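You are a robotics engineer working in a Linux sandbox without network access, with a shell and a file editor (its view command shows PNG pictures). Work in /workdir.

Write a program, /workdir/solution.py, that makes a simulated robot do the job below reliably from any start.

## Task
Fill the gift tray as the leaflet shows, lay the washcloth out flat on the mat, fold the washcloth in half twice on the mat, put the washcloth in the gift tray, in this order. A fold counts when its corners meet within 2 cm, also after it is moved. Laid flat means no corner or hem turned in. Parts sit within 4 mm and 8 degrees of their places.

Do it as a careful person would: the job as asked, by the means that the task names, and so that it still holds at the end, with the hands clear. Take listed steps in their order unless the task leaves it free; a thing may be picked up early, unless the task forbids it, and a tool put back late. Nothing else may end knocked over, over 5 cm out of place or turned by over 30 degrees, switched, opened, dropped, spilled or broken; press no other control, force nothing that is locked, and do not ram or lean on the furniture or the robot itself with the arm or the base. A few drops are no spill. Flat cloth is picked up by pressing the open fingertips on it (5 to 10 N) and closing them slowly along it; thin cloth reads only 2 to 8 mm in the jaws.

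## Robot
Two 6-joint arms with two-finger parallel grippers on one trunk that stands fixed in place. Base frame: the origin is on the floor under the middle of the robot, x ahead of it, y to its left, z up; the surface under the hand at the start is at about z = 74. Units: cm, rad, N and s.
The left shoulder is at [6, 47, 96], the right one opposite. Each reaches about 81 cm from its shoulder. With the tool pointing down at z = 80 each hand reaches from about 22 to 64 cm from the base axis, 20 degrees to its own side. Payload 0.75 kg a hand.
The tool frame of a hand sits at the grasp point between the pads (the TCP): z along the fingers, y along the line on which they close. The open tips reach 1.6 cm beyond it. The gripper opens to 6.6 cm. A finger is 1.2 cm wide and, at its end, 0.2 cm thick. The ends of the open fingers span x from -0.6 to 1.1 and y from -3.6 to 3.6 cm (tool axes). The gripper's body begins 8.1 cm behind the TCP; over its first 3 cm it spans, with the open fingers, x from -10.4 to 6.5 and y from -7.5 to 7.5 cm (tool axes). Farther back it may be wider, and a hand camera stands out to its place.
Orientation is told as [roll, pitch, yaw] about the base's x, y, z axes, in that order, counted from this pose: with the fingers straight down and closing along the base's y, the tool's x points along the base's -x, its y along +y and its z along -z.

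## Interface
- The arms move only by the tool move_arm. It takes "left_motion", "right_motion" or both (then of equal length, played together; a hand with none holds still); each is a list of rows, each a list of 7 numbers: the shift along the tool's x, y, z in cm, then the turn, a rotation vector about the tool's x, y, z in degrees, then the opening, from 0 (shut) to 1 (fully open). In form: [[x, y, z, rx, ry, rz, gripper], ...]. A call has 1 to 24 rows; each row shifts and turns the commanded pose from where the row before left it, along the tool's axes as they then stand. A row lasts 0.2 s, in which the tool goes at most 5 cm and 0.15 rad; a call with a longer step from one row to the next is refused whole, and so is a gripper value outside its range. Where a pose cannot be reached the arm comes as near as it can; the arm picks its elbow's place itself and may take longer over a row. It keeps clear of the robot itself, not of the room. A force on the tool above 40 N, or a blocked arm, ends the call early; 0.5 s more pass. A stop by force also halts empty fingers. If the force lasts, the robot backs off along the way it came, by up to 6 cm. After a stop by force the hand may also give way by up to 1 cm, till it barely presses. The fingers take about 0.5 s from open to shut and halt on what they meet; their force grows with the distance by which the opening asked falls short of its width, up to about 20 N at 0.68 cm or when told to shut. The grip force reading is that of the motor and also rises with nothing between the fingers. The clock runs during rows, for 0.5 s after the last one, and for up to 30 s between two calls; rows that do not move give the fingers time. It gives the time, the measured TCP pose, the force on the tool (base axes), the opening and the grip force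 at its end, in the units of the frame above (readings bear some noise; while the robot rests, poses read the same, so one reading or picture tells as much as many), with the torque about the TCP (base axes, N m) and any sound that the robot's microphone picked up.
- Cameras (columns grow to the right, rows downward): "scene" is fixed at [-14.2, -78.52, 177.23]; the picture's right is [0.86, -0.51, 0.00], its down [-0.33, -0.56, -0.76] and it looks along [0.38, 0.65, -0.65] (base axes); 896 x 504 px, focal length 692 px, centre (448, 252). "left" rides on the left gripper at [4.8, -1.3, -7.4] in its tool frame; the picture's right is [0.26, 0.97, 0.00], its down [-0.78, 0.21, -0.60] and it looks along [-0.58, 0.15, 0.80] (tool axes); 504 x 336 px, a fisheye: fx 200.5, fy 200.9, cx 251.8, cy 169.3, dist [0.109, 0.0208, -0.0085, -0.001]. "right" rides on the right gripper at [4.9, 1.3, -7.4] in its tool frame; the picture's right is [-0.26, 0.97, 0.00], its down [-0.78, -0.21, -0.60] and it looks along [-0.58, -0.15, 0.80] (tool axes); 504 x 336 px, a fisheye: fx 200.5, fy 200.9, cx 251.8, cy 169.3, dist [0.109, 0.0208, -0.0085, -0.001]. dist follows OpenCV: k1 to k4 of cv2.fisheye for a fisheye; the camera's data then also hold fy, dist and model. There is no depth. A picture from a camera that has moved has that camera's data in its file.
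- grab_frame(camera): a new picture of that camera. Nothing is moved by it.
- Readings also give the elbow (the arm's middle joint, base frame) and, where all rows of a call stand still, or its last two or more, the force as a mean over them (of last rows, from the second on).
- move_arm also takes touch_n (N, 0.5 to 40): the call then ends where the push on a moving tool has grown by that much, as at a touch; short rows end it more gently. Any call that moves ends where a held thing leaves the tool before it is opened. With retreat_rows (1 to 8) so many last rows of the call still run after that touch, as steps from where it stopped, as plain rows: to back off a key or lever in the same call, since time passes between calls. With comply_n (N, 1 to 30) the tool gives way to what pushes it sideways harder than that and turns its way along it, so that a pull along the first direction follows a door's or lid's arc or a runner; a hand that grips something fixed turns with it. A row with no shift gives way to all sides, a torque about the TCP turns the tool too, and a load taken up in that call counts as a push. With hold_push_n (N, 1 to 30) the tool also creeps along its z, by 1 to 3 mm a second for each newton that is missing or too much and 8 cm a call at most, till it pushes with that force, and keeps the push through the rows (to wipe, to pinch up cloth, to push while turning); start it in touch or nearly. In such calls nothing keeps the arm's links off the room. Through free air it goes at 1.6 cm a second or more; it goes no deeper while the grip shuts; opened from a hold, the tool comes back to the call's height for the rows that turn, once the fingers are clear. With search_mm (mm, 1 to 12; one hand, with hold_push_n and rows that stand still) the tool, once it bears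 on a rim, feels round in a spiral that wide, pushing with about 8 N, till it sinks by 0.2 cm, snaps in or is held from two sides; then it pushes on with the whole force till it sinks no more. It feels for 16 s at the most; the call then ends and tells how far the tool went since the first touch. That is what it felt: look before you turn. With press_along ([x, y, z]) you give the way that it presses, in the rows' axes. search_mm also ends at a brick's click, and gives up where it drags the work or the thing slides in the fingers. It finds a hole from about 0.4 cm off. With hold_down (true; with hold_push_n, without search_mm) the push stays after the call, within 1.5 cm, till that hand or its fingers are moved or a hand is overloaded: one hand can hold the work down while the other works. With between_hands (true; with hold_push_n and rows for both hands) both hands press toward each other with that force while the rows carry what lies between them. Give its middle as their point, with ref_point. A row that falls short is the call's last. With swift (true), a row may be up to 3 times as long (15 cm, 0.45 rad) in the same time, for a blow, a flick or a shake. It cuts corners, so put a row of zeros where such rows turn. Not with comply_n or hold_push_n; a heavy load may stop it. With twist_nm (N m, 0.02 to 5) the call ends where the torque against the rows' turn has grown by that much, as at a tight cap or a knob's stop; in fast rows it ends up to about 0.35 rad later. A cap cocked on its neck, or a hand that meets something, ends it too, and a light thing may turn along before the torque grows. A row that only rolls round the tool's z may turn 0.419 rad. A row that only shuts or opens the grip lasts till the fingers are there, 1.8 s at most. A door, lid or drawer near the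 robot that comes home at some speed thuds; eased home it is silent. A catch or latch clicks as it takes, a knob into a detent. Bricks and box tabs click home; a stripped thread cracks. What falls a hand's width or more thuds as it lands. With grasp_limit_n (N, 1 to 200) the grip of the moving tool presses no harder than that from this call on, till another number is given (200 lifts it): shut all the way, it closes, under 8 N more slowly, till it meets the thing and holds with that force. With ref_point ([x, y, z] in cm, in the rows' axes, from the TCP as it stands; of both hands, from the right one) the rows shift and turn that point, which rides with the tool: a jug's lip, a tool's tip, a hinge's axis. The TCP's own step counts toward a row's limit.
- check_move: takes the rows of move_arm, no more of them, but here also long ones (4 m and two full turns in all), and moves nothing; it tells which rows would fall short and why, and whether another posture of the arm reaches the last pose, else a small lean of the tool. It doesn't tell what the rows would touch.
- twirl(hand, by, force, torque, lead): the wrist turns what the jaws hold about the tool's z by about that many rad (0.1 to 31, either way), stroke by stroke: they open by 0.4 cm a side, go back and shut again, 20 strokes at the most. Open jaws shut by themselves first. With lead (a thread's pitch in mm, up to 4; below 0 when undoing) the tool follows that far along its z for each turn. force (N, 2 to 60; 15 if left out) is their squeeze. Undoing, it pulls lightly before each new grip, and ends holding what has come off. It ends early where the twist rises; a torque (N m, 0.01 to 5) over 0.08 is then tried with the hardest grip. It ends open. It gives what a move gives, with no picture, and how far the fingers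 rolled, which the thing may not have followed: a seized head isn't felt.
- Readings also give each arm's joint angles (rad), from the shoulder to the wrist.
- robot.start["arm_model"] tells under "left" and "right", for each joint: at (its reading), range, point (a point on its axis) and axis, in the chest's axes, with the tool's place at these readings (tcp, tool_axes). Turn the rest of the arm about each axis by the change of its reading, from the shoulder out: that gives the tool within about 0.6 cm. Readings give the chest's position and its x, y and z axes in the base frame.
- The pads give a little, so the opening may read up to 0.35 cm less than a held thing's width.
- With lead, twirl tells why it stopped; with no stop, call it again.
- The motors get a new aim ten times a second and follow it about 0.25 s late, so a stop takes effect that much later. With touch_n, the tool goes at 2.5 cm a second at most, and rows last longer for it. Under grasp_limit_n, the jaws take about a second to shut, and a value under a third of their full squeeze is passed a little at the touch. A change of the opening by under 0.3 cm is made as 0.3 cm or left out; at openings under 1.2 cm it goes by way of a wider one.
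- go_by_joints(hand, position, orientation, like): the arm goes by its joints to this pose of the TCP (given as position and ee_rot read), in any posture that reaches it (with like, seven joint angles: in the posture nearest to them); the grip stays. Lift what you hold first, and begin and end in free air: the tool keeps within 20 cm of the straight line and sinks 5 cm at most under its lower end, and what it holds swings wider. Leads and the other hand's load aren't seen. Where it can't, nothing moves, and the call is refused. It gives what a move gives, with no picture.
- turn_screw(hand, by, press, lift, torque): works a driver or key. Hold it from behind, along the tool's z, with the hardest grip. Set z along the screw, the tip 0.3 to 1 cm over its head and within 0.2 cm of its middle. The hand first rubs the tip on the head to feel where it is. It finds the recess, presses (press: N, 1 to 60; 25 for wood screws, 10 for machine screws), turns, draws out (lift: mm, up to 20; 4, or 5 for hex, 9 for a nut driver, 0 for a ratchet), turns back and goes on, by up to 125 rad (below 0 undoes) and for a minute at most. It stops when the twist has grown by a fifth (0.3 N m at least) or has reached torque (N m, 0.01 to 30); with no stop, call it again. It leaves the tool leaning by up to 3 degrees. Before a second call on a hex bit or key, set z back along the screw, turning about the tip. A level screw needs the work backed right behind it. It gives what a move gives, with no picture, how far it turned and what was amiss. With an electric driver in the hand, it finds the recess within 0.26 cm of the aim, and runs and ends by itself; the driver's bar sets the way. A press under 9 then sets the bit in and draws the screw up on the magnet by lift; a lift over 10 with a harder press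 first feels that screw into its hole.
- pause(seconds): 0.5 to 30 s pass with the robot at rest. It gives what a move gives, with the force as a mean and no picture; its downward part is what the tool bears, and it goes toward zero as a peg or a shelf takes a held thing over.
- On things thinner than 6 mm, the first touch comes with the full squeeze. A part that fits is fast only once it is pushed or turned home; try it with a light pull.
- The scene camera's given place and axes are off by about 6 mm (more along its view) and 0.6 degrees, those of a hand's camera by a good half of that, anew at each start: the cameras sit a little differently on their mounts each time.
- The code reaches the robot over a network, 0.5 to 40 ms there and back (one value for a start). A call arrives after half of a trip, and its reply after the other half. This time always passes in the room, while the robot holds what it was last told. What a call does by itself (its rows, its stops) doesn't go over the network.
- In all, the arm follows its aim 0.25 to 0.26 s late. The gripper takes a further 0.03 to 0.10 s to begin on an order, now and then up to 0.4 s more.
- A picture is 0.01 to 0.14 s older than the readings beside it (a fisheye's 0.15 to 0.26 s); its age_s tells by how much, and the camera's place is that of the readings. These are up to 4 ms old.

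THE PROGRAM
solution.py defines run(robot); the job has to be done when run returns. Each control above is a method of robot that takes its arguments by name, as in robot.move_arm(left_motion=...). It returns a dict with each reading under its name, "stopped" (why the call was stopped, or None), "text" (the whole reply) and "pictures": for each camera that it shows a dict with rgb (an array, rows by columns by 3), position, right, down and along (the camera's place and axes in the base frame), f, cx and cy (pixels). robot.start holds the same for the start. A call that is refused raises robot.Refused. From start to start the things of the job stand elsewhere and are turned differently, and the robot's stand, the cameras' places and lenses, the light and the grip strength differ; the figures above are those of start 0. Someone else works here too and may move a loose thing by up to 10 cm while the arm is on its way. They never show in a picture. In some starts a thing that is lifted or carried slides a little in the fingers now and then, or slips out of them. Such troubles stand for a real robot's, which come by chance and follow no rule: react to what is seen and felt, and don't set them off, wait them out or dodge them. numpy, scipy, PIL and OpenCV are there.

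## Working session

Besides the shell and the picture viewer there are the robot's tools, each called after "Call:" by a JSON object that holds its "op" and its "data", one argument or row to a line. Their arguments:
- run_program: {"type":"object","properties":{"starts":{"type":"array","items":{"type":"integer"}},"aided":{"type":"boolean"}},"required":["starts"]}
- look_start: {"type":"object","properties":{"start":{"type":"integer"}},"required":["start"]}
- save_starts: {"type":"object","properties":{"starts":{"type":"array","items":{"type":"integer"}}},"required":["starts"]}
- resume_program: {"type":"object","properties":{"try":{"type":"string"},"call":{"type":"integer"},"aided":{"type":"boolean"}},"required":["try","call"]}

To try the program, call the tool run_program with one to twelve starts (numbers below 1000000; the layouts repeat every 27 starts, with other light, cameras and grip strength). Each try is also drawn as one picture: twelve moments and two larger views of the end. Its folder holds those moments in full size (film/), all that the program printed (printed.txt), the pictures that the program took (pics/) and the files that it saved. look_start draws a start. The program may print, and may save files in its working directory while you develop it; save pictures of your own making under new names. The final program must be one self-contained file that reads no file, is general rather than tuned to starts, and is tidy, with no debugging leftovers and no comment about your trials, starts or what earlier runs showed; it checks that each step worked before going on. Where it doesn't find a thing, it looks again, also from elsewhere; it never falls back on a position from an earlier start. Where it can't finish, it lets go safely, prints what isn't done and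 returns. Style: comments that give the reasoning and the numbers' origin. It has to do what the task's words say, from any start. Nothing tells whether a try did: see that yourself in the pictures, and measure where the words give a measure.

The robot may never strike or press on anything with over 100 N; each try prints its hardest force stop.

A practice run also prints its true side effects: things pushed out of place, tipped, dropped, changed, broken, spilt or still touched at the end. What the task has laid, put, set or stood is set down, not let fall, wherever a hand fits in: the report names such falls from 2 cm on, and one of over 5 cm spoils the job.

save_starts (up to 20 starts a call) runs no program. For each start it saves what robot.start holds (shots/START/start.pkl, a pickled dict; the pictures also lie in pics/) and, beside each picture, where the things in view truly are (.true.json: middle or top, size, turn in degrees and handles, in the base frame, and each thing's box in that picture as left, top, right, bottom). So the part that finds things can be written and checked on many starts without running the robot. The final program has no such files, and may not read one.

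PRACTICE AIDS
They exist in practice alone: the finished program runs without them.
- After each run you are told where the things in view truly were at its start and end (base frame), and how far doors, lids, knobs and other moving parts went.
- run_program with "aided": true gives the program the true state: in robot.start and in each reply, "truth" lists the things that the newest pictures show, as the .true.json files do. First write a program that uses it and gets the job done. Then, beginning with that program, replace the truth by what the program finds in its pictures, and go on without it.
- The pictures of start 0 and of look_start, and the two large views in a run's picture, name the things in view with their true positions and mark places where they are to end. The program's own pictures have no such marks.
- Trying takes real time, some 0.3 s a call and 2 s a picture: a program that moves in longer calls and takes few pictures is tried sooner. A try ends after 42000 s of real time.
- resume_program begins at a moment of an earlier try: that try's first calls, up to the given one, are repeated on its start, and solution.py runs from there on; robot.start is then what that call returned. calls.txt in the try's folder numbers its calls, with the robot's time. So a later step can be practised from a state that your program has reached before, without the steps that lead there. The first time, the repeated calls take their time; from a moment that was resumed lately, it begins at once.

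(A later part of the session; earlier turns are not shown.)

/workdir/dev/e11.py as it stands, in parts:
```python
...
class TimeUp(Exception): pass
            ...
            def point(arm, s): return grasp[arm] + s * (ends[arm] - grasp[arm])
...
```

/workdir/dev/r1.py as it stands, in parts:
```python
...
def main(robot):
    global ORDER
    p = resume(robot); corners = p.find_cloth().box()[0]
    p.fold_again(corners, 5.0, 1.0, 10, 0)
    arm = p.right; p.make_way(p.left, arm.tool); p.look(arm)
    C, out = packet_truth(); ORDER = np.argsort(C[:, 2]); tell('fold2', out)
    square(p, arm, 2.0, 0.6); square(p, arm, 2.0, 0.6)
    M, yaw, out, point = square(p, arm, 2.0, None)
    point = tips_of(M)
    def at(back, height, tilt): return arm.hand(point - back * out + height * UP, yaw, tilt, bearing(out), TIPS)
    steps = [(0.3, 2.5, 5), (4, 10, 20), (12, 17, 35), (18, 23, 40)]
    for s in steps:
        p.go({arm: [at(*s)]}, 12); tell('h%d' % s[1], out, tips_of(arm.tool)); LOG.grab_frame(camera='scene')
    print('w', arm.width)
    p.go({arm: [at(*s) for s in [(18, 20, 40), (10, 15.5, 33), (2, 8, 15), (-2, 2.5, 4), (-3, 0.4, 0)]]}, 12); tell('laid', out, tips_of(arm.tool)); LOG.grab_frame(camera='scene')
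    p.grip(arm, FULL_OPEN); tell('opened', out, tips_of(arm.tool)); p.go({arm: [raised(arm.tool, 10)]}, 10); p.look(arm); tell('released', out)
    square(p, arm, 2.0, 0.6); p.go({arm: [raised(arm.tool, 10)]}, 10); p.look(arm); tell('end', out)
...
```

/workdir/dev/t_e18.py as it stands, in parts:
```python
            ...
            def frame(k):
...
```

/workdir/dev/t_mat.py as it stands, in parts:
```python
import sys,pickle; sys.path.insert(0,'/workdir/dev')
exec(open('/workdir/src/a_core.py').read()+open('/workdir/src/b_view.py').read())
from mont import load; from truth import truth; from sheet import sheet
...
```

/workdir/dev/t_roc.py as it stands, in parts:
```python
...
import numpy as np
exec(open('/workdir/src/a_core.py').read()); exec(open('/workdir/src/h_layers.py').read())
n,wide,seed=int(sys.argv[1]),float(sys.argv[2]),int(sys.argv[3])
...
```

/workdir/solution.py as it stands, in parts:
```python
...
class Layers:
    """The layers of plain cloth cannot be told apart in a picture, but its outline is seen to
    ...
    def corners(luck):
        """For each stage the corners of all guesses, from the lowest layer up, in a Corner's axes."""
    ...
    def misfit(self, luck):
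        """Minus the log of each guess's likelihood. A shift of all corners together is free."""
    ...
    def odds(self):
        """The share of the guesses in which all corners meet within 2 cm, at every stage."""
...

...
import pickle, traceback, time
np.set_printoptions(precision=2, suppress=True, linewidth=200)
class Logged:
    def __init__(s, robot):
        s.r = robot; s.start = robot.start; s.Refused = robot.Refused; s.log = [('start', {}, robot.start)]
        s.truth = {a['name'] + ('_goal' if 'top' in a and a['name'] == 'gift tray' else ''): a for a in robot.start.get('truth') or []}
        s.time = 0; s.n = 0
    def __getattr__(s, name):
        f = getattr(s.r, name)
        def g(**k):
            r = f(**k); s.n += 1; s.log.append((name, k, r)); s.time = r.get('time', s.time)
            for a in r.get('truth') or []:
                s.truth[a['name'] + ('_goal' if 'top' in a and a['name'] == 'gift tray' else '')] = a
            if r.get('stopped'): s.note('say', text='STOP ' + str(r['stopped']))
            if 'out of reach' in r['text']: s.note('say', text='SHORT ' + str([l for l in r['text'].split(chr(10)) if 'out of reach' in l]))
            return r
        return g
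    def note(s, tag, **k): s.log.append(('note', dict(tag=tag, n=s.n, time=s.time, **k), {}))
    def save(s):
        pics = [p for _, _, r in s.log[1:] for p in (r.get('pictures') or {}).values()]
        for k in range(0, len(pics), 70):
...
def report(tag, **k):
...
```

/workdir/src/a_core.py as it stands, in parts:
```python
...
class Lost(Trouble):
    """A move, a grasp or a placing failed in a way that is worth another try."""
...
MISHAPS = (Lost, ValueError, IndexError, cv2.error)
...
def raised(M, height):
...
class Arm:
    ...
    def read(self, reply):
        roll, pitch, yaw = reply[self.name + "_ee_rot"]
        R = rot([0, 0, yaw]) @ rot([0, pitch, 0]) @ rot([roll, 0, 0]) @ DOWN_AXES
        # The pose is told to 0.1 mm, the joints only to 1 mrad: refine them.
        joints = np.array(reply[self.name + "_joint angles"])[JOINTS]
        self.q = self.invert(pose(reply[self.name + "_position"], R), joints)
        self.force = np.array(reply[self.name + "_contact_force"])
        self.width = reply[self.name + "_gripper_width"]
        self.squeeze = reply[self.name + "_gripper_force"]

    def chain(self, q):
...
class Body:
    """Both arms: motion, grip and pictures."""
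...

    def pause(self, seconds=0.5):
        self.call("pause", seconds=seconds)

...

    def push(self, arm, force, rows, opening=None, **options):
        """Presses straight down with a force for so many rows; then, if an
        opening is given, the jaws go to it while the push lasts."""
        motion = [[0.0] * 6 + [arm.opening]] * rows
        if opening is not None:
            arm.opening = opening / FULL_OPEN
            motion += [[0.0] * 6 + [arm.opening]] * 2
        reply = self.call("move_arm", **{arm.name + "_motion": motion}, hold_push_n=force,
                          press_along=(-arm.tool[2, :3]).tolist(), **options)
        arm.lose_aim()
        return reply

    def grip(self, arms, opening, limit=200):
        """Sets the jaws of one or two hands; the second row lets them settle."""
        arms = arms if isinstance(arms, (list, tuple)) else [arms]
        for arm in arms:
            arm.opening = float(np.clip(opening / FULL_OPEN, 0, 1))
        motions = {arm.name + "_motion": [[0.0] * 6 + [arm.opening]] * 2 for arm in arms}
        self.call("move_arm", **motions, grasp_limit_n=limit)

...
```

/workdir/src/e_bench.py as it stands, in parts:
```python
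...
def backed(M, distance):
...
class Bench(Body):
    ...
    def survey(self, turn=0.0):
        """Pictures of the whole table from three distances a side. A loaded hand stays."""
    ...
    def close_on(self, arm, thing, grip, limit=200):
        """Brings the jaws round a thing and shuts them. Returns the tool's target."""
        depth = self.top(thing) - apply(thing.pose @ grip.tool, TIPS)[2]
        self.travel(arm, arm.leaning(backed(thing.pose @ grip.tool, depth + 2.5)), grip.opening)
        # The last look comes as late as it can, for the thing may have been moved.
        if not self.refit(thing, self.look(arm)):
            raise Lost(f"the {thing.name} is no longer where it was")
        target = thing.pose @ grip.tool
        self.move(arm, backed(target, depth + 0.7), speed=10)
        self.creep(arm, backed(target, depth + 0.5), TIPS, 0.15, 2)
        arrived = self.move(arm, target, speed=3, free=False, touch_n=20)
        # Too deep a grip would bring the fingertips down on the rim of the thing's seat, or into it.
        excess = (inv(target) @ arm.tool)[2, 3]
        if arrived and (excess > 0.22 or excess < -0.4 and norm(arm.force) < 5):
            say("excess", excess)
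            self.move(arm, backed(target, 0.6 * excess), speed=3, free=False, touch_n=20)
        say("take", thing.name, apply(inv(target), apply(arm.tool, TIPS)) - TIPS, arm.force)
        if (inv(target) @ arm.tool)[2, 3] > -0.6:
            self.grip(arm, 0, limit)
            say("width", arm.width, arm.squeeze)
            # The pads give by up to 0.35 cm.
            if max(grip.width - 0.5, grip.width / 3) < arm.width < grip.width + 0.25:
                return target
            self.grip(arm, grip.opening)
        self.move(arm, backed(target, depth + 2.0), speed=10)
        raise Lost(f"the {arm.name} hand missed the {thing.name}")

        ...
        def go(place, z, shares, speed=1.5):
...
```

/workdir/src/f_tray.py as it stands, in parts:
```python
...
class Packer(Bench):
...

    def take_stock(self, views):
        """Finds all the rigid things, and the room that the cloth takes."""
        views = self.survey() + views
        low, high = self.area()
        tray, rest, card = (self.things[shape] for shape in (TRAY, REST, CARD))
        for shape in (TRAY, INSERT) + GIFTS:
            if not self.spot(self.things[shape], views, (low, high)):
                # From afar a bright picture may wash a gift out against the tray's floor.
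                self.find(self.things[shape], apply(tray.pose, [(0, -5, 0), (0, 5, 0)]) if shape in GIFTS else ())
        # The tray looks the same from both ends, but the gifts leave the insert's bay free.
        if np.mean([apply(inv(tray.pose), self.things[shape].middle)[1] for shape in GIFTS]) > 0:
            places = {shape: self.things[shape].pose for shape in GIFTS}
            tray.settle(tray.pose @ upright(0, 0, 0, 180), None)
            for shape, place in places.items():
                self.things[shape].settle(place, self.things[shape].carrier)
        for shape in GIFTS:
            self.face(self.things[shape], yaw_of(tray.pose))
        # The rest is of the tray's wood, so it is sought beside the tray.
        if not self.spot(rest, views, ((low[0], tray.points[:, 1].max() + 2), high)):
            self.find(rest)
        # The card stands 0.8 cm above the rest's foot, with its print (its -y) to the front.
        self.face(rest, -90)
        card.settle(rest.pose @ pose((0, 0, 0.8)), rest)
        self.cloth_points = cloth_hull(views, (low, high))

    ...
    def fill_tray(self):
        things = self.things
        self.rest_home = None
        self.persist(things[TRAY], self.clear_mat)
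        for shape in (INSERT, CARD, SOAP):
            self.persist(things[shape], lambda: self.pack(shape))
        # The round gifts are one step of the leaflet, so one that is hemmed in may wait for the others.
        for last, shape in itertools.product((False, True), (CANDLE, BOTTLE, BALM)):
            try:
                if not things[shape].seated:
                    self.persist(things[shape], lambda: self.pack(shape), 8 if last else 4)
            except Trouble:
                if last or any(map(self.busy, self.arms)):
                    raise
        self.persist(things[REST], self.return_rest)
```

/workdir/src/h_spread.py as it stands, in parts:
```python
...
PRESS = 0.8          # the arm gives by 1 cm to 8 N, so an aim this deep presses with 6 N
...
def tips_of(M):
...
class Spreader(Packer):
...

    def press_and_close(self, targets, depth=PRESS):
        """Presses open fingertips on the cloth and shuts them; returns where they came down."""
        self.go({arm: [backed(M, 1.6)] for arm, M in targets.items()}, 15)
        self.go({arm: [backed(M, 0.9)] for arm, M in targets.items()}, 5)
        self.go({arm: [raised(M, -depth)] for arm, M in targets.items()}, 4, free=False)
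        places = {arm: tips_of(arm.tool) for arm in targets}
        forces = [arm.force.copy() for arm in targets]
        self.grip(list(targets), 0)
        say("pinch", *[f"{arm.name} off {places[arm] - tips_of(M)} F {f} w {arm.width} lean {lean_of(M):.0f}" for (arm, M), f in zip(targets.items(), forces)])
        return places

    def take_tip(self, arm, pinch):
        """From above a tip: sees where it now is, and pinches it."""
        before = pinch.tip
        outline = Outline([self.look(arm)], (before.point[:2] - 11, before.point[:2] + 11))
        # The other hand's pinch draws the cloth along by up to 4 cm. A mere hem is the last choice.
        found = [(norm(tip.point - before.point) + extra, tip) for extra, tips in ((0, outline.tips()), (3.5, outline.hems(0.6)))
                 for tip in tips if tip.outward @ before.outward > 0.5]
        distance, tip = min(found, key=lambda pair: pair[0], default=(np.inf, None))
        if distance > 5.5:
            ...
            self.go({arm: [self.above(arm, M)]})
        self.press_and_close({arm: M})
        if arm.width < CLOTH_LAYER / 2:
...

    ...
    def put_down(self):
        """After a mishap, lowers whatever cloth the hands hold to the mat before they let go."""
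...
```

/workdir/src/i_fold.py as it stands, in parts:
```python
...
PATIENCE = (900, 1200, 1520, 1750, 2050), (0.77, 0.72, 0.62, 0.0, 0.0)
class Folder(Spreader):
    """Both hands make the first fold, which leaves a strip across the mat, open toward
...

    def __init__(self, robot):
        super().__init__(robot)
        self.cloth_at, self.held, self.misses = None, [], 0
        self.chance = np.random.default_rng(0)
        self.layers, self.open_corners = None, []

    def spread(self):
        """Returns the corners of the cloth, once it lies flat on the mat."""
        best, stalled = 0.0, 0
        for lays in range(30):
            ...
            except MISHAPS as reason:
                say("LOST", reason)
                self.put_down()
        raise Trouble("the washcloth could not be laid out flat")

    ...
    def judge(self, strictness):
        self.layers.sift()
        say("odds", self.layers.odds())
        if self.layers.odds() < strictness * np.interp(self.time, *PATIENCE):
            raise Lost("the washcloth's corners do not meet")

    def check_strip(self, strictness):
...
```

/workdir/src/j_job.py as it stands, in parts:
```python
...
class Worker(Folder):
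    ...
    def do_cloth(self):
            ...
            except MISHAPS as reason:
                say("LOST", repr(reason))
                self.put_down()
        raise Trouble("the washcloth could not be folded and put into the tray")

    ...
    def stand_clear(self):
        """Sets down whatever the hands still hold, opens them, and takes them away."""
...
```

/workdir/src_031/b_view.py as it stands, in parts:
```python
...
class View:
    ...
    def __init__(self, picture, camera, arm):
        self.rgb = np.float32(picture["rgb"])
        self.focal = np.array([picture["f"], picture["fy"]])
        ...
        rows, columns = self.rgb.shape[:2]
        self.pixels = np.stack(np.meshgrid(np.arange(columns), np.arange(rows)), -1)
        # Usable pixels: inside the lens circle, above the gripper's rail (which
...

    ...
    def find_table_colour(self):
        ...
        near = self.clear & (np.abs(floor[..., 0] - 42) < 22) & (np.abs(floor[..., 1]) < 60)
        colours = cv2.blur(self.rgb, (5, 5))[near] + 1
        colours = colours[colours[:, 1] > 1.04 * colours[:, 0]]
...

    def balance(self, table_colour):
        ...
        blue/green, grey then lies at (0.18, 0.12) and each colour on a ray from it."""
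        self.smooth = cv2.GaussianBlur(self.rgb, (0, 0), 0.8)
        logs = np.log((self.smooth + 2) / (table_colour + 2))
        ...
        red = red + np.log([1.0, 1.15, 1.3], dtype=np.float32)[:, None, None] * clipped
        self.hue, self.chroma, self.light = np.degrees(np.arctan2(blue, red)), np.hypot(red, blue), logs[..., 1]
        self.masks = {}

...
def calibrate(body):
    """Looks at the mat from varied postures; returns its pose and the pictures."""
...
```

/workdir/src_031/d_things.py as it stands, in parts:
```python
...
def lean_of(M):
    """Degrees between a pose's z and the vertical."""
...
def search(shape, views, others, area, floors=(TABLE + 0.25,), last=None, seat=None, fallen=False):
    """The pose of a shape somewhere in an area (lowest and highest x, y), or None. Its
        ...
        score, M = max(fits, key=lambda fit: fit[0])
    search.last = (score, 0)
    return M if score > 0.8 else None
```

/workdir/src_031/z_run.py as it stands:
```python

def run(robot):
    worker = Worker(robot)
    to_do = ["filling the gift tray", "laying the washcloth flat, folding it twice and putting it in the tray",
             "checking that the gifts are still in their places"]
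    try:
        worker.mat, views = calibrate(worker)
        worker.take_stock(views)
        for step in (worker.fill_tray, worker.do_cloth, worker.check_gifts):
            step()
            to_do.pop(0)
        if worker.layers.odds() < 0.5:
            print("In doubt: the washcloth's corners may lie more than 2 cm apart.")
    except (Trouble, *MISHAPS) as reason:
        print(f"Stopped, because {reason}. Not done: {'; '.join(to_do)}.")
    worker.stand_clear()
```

```bash
cd /workdir; python3 - <<'EOF'
import re
def sub(f,a,b):
    s=open('src/'+f).read(); assert s.count(a)==1,(f,a,s.count(a)); open('src/'+f,'w').write(s.replace(a,b))
# lighter views
sub('b_view.py','self.rgb = np.float32(picture["rgb"])','self.rgb = np.uint8(picture["rgb"])')
sub('b_view.py','np.meshgrid(np.arange(columns), np.arange(rows)), -1)','np.meshgrid(np.arange(columns), np.arange(rows)), -1).astype(np.int16)')
sub('b_view.py','cv2.blur(self.rgb, (5, 5))','cv2.blur(np.float32(self.rgb), (5, 5))')
sub('b_view.py','cv2.GaussianBlur(self.rgb, (0, 0), 0.8)','cv2.GaussianBlur(np.float32(self.rgb), (0, 0), 0.8)')
sub('b_view.py','np.hypot(red, blue), logs[..., 1]','np.hypot(red, blue), logs[..., 1].copy()')
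s=open('src/a_core.py').read(); a=s.index('    def push(self'); b=s.index('    def grip(self'); open('src/a_core.py','w').write(s[:a]+s[b:])
sub('a_core.py','''        self.squeeze = reply[self.name + "_gripper_force"]\n''','')
sub('e_bench.py','arm.width, arm.squeeze)','arm.width)')
sub('d_things.py','    search.last = (score, 0)\n','')
sub('h_spread.py','''    def press_and_close(self, targets, depth=PRESS):
        """Presses open fingertips on the cloth and shuts them; returns where they came down."""
        self.go({arm: [backed(M, 1.6)] for arm, M in targets.items()}, 15)
        self.go({arm: [backed(M, 0.9)] for arm, M in targets.items()}, 5)
        self.go({arm: [raised(M, -depth)] for arm, M in targets.items()}, 4, free=False)
        places = {arm: tips_of(arm.tool) for arm in targets}
        forces = [arm.force.copy() for arm in targets]
        self.grip(list(targets), 0)
        say("pinch", *[f"{arm.name} off {places[arm] - tips_of(M)} F {f} w {arm.width} lean {lean_of(M):.0f}" for (arm, M), f in zip(targets.items(), forces)])
        return places
''','''    def press_and_close(self, arm, M):
        """Presses open fingertips on the cloth and shuts them."""
        self.go({arm: [backed(M, 1.6)]}, 15)
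        self.go({arm: [backed(M, 0.9)]}, 5)
        self.go({arm: [raised(M, -PRESS)]}, 4, free=False)
        self.grip(arm, 0)
        say("pinch", arm.name, tips_of(M), arm.width)
''')
sub('h_spread.py','self.press_and_close({arm: M})','self.press_and_close(arm, M)')
sub('f_tray.py','''    def take_stock(self, views):
        """Finds all the rigid things, and the room that the cloth takes."""
        views = self.survey() + views
''','''    def __init__(self, robot):
        super().__init__(robot)
        self.rest_home = None   # where the card rest stood, once it has been moved

    def take_stock(self):
        """Calibrates the arms, and finds all the rigid things and the room that the cloth takes."""
        self.mat, views = calibrate(self)
        views = self.survey() + views
''')
sub('f_tray.py','''        things = self.things
        self.rest_home = None
''','''        things = self.things
''')
sub('e_bench.py','''                say("LOST", reason)
''','''                self.report(reason)
''')
sub('h_spread.py' if 'say("LOST", reason)' in open('src/h_spread.py').read() else 'i_fold.py','''                say("LOST", reason)
''','''                self.report(reason)
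''')
sub('j_job.py','''                say("LOST", repr(reason))
                self.put_down()
''','''                self.report(reason)
                with contextlib.suppress(*MISHAPS):
                    self.put_down()
''')
sub('a_core.py','''    def pause(self, seconds=0.5):''','''    def report(self, reason):
        print(f"At {self.time:.0f} s: trying again, because {reason}.")

    def pause(self, seconds=0.5):''')
sub('i_fold.py','''        say("odds", self.layers.odds())
        if self.layers.odds() < strictness * np.interp(self.time, *PATIENCE):
            raise Lost("the washcloth's corners do not meet")
''','''        odds = self.layers.odds()
        say("odds", odds)
        if odds < strictness * np.interp(self.time, *PATIENCE):
            raise Lost(f"the washcloth's corners are only {odds:.0%} likely to meet")
''')
open('src/z_run.py','w').write('''

def run(robot):
    worker = Worker(robot)
    to_do = {"finding the things": worker.take_stock, "filling the gift tray": worker.fill_tray,
             "laying the washcloth flat, folding it twice and putting it in the tray": worker.do_cloth,
             "checking that the gifts are still in their places": worker.check_gifts}
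    try:
        for name, step in list(to_do.items()):
            step()
            del to_do[name]
        print(f"Done. By the pictures, the washcloth's corners are {worker.layers.odds():.0%} likely to meet within 2 cm.")
    except Exception as reason:   # whatever has gone wrong, the hands must still let go safely
        print(f"Stopped, because {reason}. Not done: {'; '.join(to_do)}.")
    worker.stand_clear()
''')
open('src/_head.py','w').write('''"""Fills a gift tray, folds a washcloth twice and lays it in the tray, with two soft arms.

The arms' readings are off by some degrees, so both are first calibrated on the ruled mat.
The tray, its insert, the card and the gifts are found by colour and fitted by their edges,
and each part is swept into its seat at a tilt, since the seats are tighter than the arms are exact.
The washcloth is hung up and laid down till it lies flat, folded by its hems, and carried to
the tray. Pictures from several sides tell how its corners lie; a doubtful fold is done again.

Each class builds on the one before: Body moves the arms, Bench finds and handles rigid things,
Packer fills the tray, Spreader lays the cloth flat, Folder folds it, and Worker ends the job.
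Lengths are in cm, in the robot's base frame.
"""
''')
EOF
cat > dev/final.py <<'EOF'
"""final.py [talk]: builds solution.py from src, without the hooks or (talk) with them printing"""
import glob,re,sys,ast
src=open('/workdir/src/_head.py').read()+''.join(open(f).read() for f in sorted(glob.glob('/workdir/src/[a-z]_*.py')))
if sys.argv[1:]==['talk']:
    src+='''

np.set_printoptions(precision=2, suppress=True, linewidth=200)
NOW, _call = [0, 0.0], Body.call
def call(self, control, **arguments):
    reply = _call(self, control, **arguments); NOW[1] = self.time
    if reply["stopped"]: say("STOP", reply["stopped"][:90])
    return reply
Body.call = call
def say(*a): print(f"[{NOW[1]:.0f}]", *a, flush=True)
def stage(self, tag, arm=None, **k): say("stage", tag, *[f"{a.name[0]} {tips_of(a.tool)} w{a.width}" for a in self.arms if a.opening < 1], *[f"{n} {v}" for n, v in k.items()])
Folder.stage = stage
Folder.hem_stage = lambda self, tag, corners=None: say("hem", tag, *[c.point[:2] for c in (corners or {}).values()])
_sift = Layers.sift
def sift(self):
    _sift(self); stages = self.corners(self.luck)
    say("guess", *[(s, len(self.sights[s]), stages[s].mean(0).round(1).tolist()) for s in self.sights if s >= max(self.sights) - (max(self.sights) == 1)], "misfit", np.median(self.misfit(self.luck)).round())
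Layers.sift = sift
'''
else:
    src=re.sub(r'\n    def (hem_)?stage\(self, \*a, \*\*k\):\n        pass\n','',src)
    src=re.sub(r'(?m)^ *(say|self\.stage|self\.hem_stage)\(.*\)\n','',src)
    assert 'say(' not in src and 'stage(' not in src
ast.parse(src); open('/workdir/solution.py','w').write(src); print(len(src.splitlines()),'lines; longest',max(map(len,src.splitlines())))
EOF
python3 dev/final.py; python3 -m pyflakes solution.py; python3 - <<'EOF'
import ast,re
s=open('/workdir/solution.py').read(); t=ast.parse(s)
names=[n.name for n in ast.walk(t) if isinstance(n,(ast.FunctionDef,ast.ClassDef))]+[x.id for n in t.body if isinstance(n,ast.Assign) for g in n.targets for x in ast.walk(g) if isinstance(x,ast.Name)]
print('unused',[n for n in names if len(re.findall(r'\b'+n+r'\b',s))<2])
attrs={n.attr for n in ast.walk(t) if isinstance(n,ast.Attribute) and isinstance(n.ctx,ast.Store)}-{n.attr for n in ast.walk(t) if isinstance(n,ast.Attribute) and isinstance(n.ctx,ast.Load)}
print('write-only',attrs)
for f in ast.walk(t):
    if isinstance(f,ast.FunctionDef):
        st={n.id for n in ast.walk(f) if isinstance(n,ast.Name) and isinstance(n.ctx,ast.Store)}|{a.arg for a in f.args.args}; ld={n.id for n in ast.walk(f) if isinstance(n,ast.Name) and isinstance(n.ctx,ast.Load)}
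        if st-ld-{'_','self'}: print(f.name,st-ld-{'_','self'})
print([ (i+1,len(l)) for i,l in enumerate(s.splitlines()) if len(l)>130])
EOF
cat dev/t_mock7b.py; cat dev/mock_all.sh
```

```text
3010 lines; longest 142
unused ['run']
write-only set()
edges {'eye'}
[(2032, 133), (2424, 134), (2425, 132), (2526, 132), (2624, 134), (2780, 137), (2873, 142)]
import sys,os,time; sys.path.insert(0,'/workdir/dev'); sys.path.insert(0,'/workdir'); os.chdir('/tmp')
import solution as S, numpy as np, traceback
from mock import Mock
from truth import truth
N=[int(a) for a in sys.argv[1:]] or range(27)
for n in N:
    m=Mock(S,n); S.LOG=S.Logged(m); S.G=np.eye(4); p=S.Packer(S.LOG); p.mat=S.upright(*S.LOG.truth['mat']['top'],0)
    for a in p.arms: a.lag=lambda q,w:np.zeros(6); a.lose_aim()
    T=p.things; missing=[sh.name for sh in T if S.TN[sh.name] not in S.LOG.truth]
    if missing: print(n,'missing',missing); continue
    for sh in (S.TRAY,S.INSERT,S.REST): T[sh].settle(S.tpose(sh.name),None)
    for sh in S.GIFTS: T[sh].settle(S.tpose(sh.name),T[S.TRAY])
    T[S.CARD].settle(S.tpose('card'),T[S.REST])
    w=S.LOG.truth.get('washcloth')
    if w: 
        import cv2
        hull=np.float32(w['corners'])[:,:2].copy(); g=S.level_grid((19,-70),(70,70),1.0,0).reshape(-1,3)
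        g=g[[cv2.pointPolygonTest(hull,(float(x),float(y)),False)>0 for x,y,_ in g]]; p.cloth_points=np.vstack([g+[0,0,z] for z in (74.5,76,77.5)])
    def look(a):
        a.view=S.View(m.start['pictures'][a.name],a.tool@a.mount(),a); return a.view
    p.look=look; p.refit=lambda *a:True; p.find=lambda *a,**k:[]; p.spot=lambda *a,**k:True; p.seated=lambda *a:True
    ev=[]
    close=p.close_on
    def co(arm,thing,g,limit=200):
        m.held[arm.name]=g.width-0.05
        ev.append(f'{arm.name[0]}:{thing.name[:6]}'+(f'/{g.cost:.1f}' if g.cost>0.4 else '')); return close(arm,thing,g,limit)
    p.close_on=co
    sd=p.set_down; p.set_down=lambda a,t,g:(ev.append(f'>{g[0,3]:.0f},{g[1,3]:.0f},{S.yaw_of(g):.0f}'),sd(a,t,g))
    po=p.shove; p.shove=lambda i,g:(ev.append(f'push {i.pose[0,3]:.1f}>{g[0,3]:.1f}'),po(i,g))
    lo=p.lookout
    def lk(a,t,h,mo):
        r=lo(a,t,h,mo); o=(S.inv(mo)@r)[:3,3]; ev.append(f'({o[0]:.0f},{o[1]:.0f}{"h" if o[2]>3 else ""})'); return r
    p.lookout=lk
    ev.append('shift '+str(p.tray_shift()[:2])); t0=time.process_time()
    LY=os.environ.get('LY')
    if LY:
        sh={'c':S.CANDLE,'b':S.BOTTLE,'l':S.BALM,'s':S.SOAP}[LY[0]]; pk=p.pack
        def pack(shape):
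            if shape is sh and not hasattr(p,'done'):
                p.done=1; rng=np.random.default_rng(n+int(LY[2:] or 0)); 
                for _ in range(100):
                    loc=rng.uniform((-7,-10,0.5),(7,4,0.5)) if LY[1]=='t' else rng.uniform((-14,17,0),(14,22,0))
                    M=T[S.TRAY].pose@S.upright(*loc,rng.uniform(0,360))@sh.stances[-1]
                    o=p.obstacles(T[sh]); o=o[o[:,2]>74.8]
                    if S.cdist(S.apply(M,sh.points),o).min()>0.3: break
                T[sh].settle(M,T[S.TRAY] if LY[1]=='t' else None); ev.clear(); ev.append(f'LYING {loc[:2].round()} at {M[:2,3].round()}')
                r=pk(shape); raise S.Trouble('done')
            return pk(shape)
        p.pack=pack
    p.drops=__import__("copy").copy({k:list(v) for k,v in S.DROPS.get(n,{}).items()}) if os.environ.get("DR") else {}
    try: p.fill_tray()
    except Exception as e: ev.append('EXC '+(repr(e) if isinstance(e,S.Trouble) else traceback.format_exc()[-600:]))
    print(n,' '.join(ev),'t',round(m.t),'cpu',round(time.process_time()-t0),[e[1]['text'] for e in S.LOG.log if e[0]=='note' and ('LOST' in e[1].get('text','') or 'fake' in e[1].get('text',''))][:8],flush=True)
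#!/bin/bash
cd /workdir; timeout 560 python3 dev/$1 all 0 1 2 3 4 5 6 7 8 9 10 11 12 13 > /tmp/m1.txt 2>&1 &
timeout 560 python3 dev/$1 all 14 15 16 17 18 19 20 21 22 23 24 25 26 > /tmp/m2.txt 2>&1; wait; cat /tmp/m1.txt /tmp/m2.txt
python3.13: No module named pyflakes
```

```bash
cd /workdir && ls src dev | head -120 && wc -l src/*.py solution.py
```

```text
dev:
build.sh
cache_nudge024.pkl
cache_nudge024_start271.pkl
cal1.py
cal2.pkl
cal2.py
cal3.py
cl.sh
col.pkl
col.py
e10.py
e11.py
e12.py
e13.py
e14.py
e15.py
e16.py
e17.py
e18.py
e19.py
e2.py
e3.py
e4.py
e5.py
e6.py
e7.py
e8.py
e9.py
explib.py
final.py
fing.py
geo.py
jt.py
lay.py
lay2.py
lay_fit.py
layers.py
log.py
m0.png
m12.png
m18.png
m24.png
m6.png
meas.py
mkres.py
mock.py
mock_all.sh
mont.py
mv.py
old_i_fold_020.py
old_i_fold_023.py
ov.py
p1.py
pk.txt
r1.py
r2.py
rd.py
res.py
restore.py
s.py
sheet.py
short.py
show.py
state.py
sw.py
t_ask.py
t_at.py
t_balm.py
t_cal.py
t_call.py
t_carry.py
t_cph.py
t_cu.py
t_dat.py
t_e10.py
t_e11.py
t_e12.py
t_e13.py
t_e14.py
t_e16.py
t_e17.py
t_e18.py
t_est.py
t_ev.py
t_f1.py
t_f2.py
t_f3.py
t_fallen.py
t_fallen2.py
t_film.py
t_find.py
t_flat.py
t_g10.py
t_g11.py
t_g12.py
t_g13.py
t_g4.py
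t_g5.py
t_g6.py
t_g7.py
t_g8.py
t_g9.py
t_gap.py
t_hang.py
t_in.py
t_j.py
t_lag0.py
t_lag1.py
t_lag2.py
t_lag3.py
t_lag4.py
t_lag5.py
t_lay0.py
t_lay1.py
t_lays.py
t_lays2.py
t_lmc.py
t_mat.py
t_mc.py
    12 src/_head.py
   443 src/a_core.py
   347 src/b_view.py
    97 src/c_shapes.py
   202 src/d_things.py
   546 src/e_bench.py
   329 src/f_tray.py
   108 src/g_outline.py
   118 src/h_layers.py
   344 src/h_spread.py
   298 src/i_fold.py
   190 src/j_job.py
    15 src/z_run.py
  3010 solution.py
  6059 total
```

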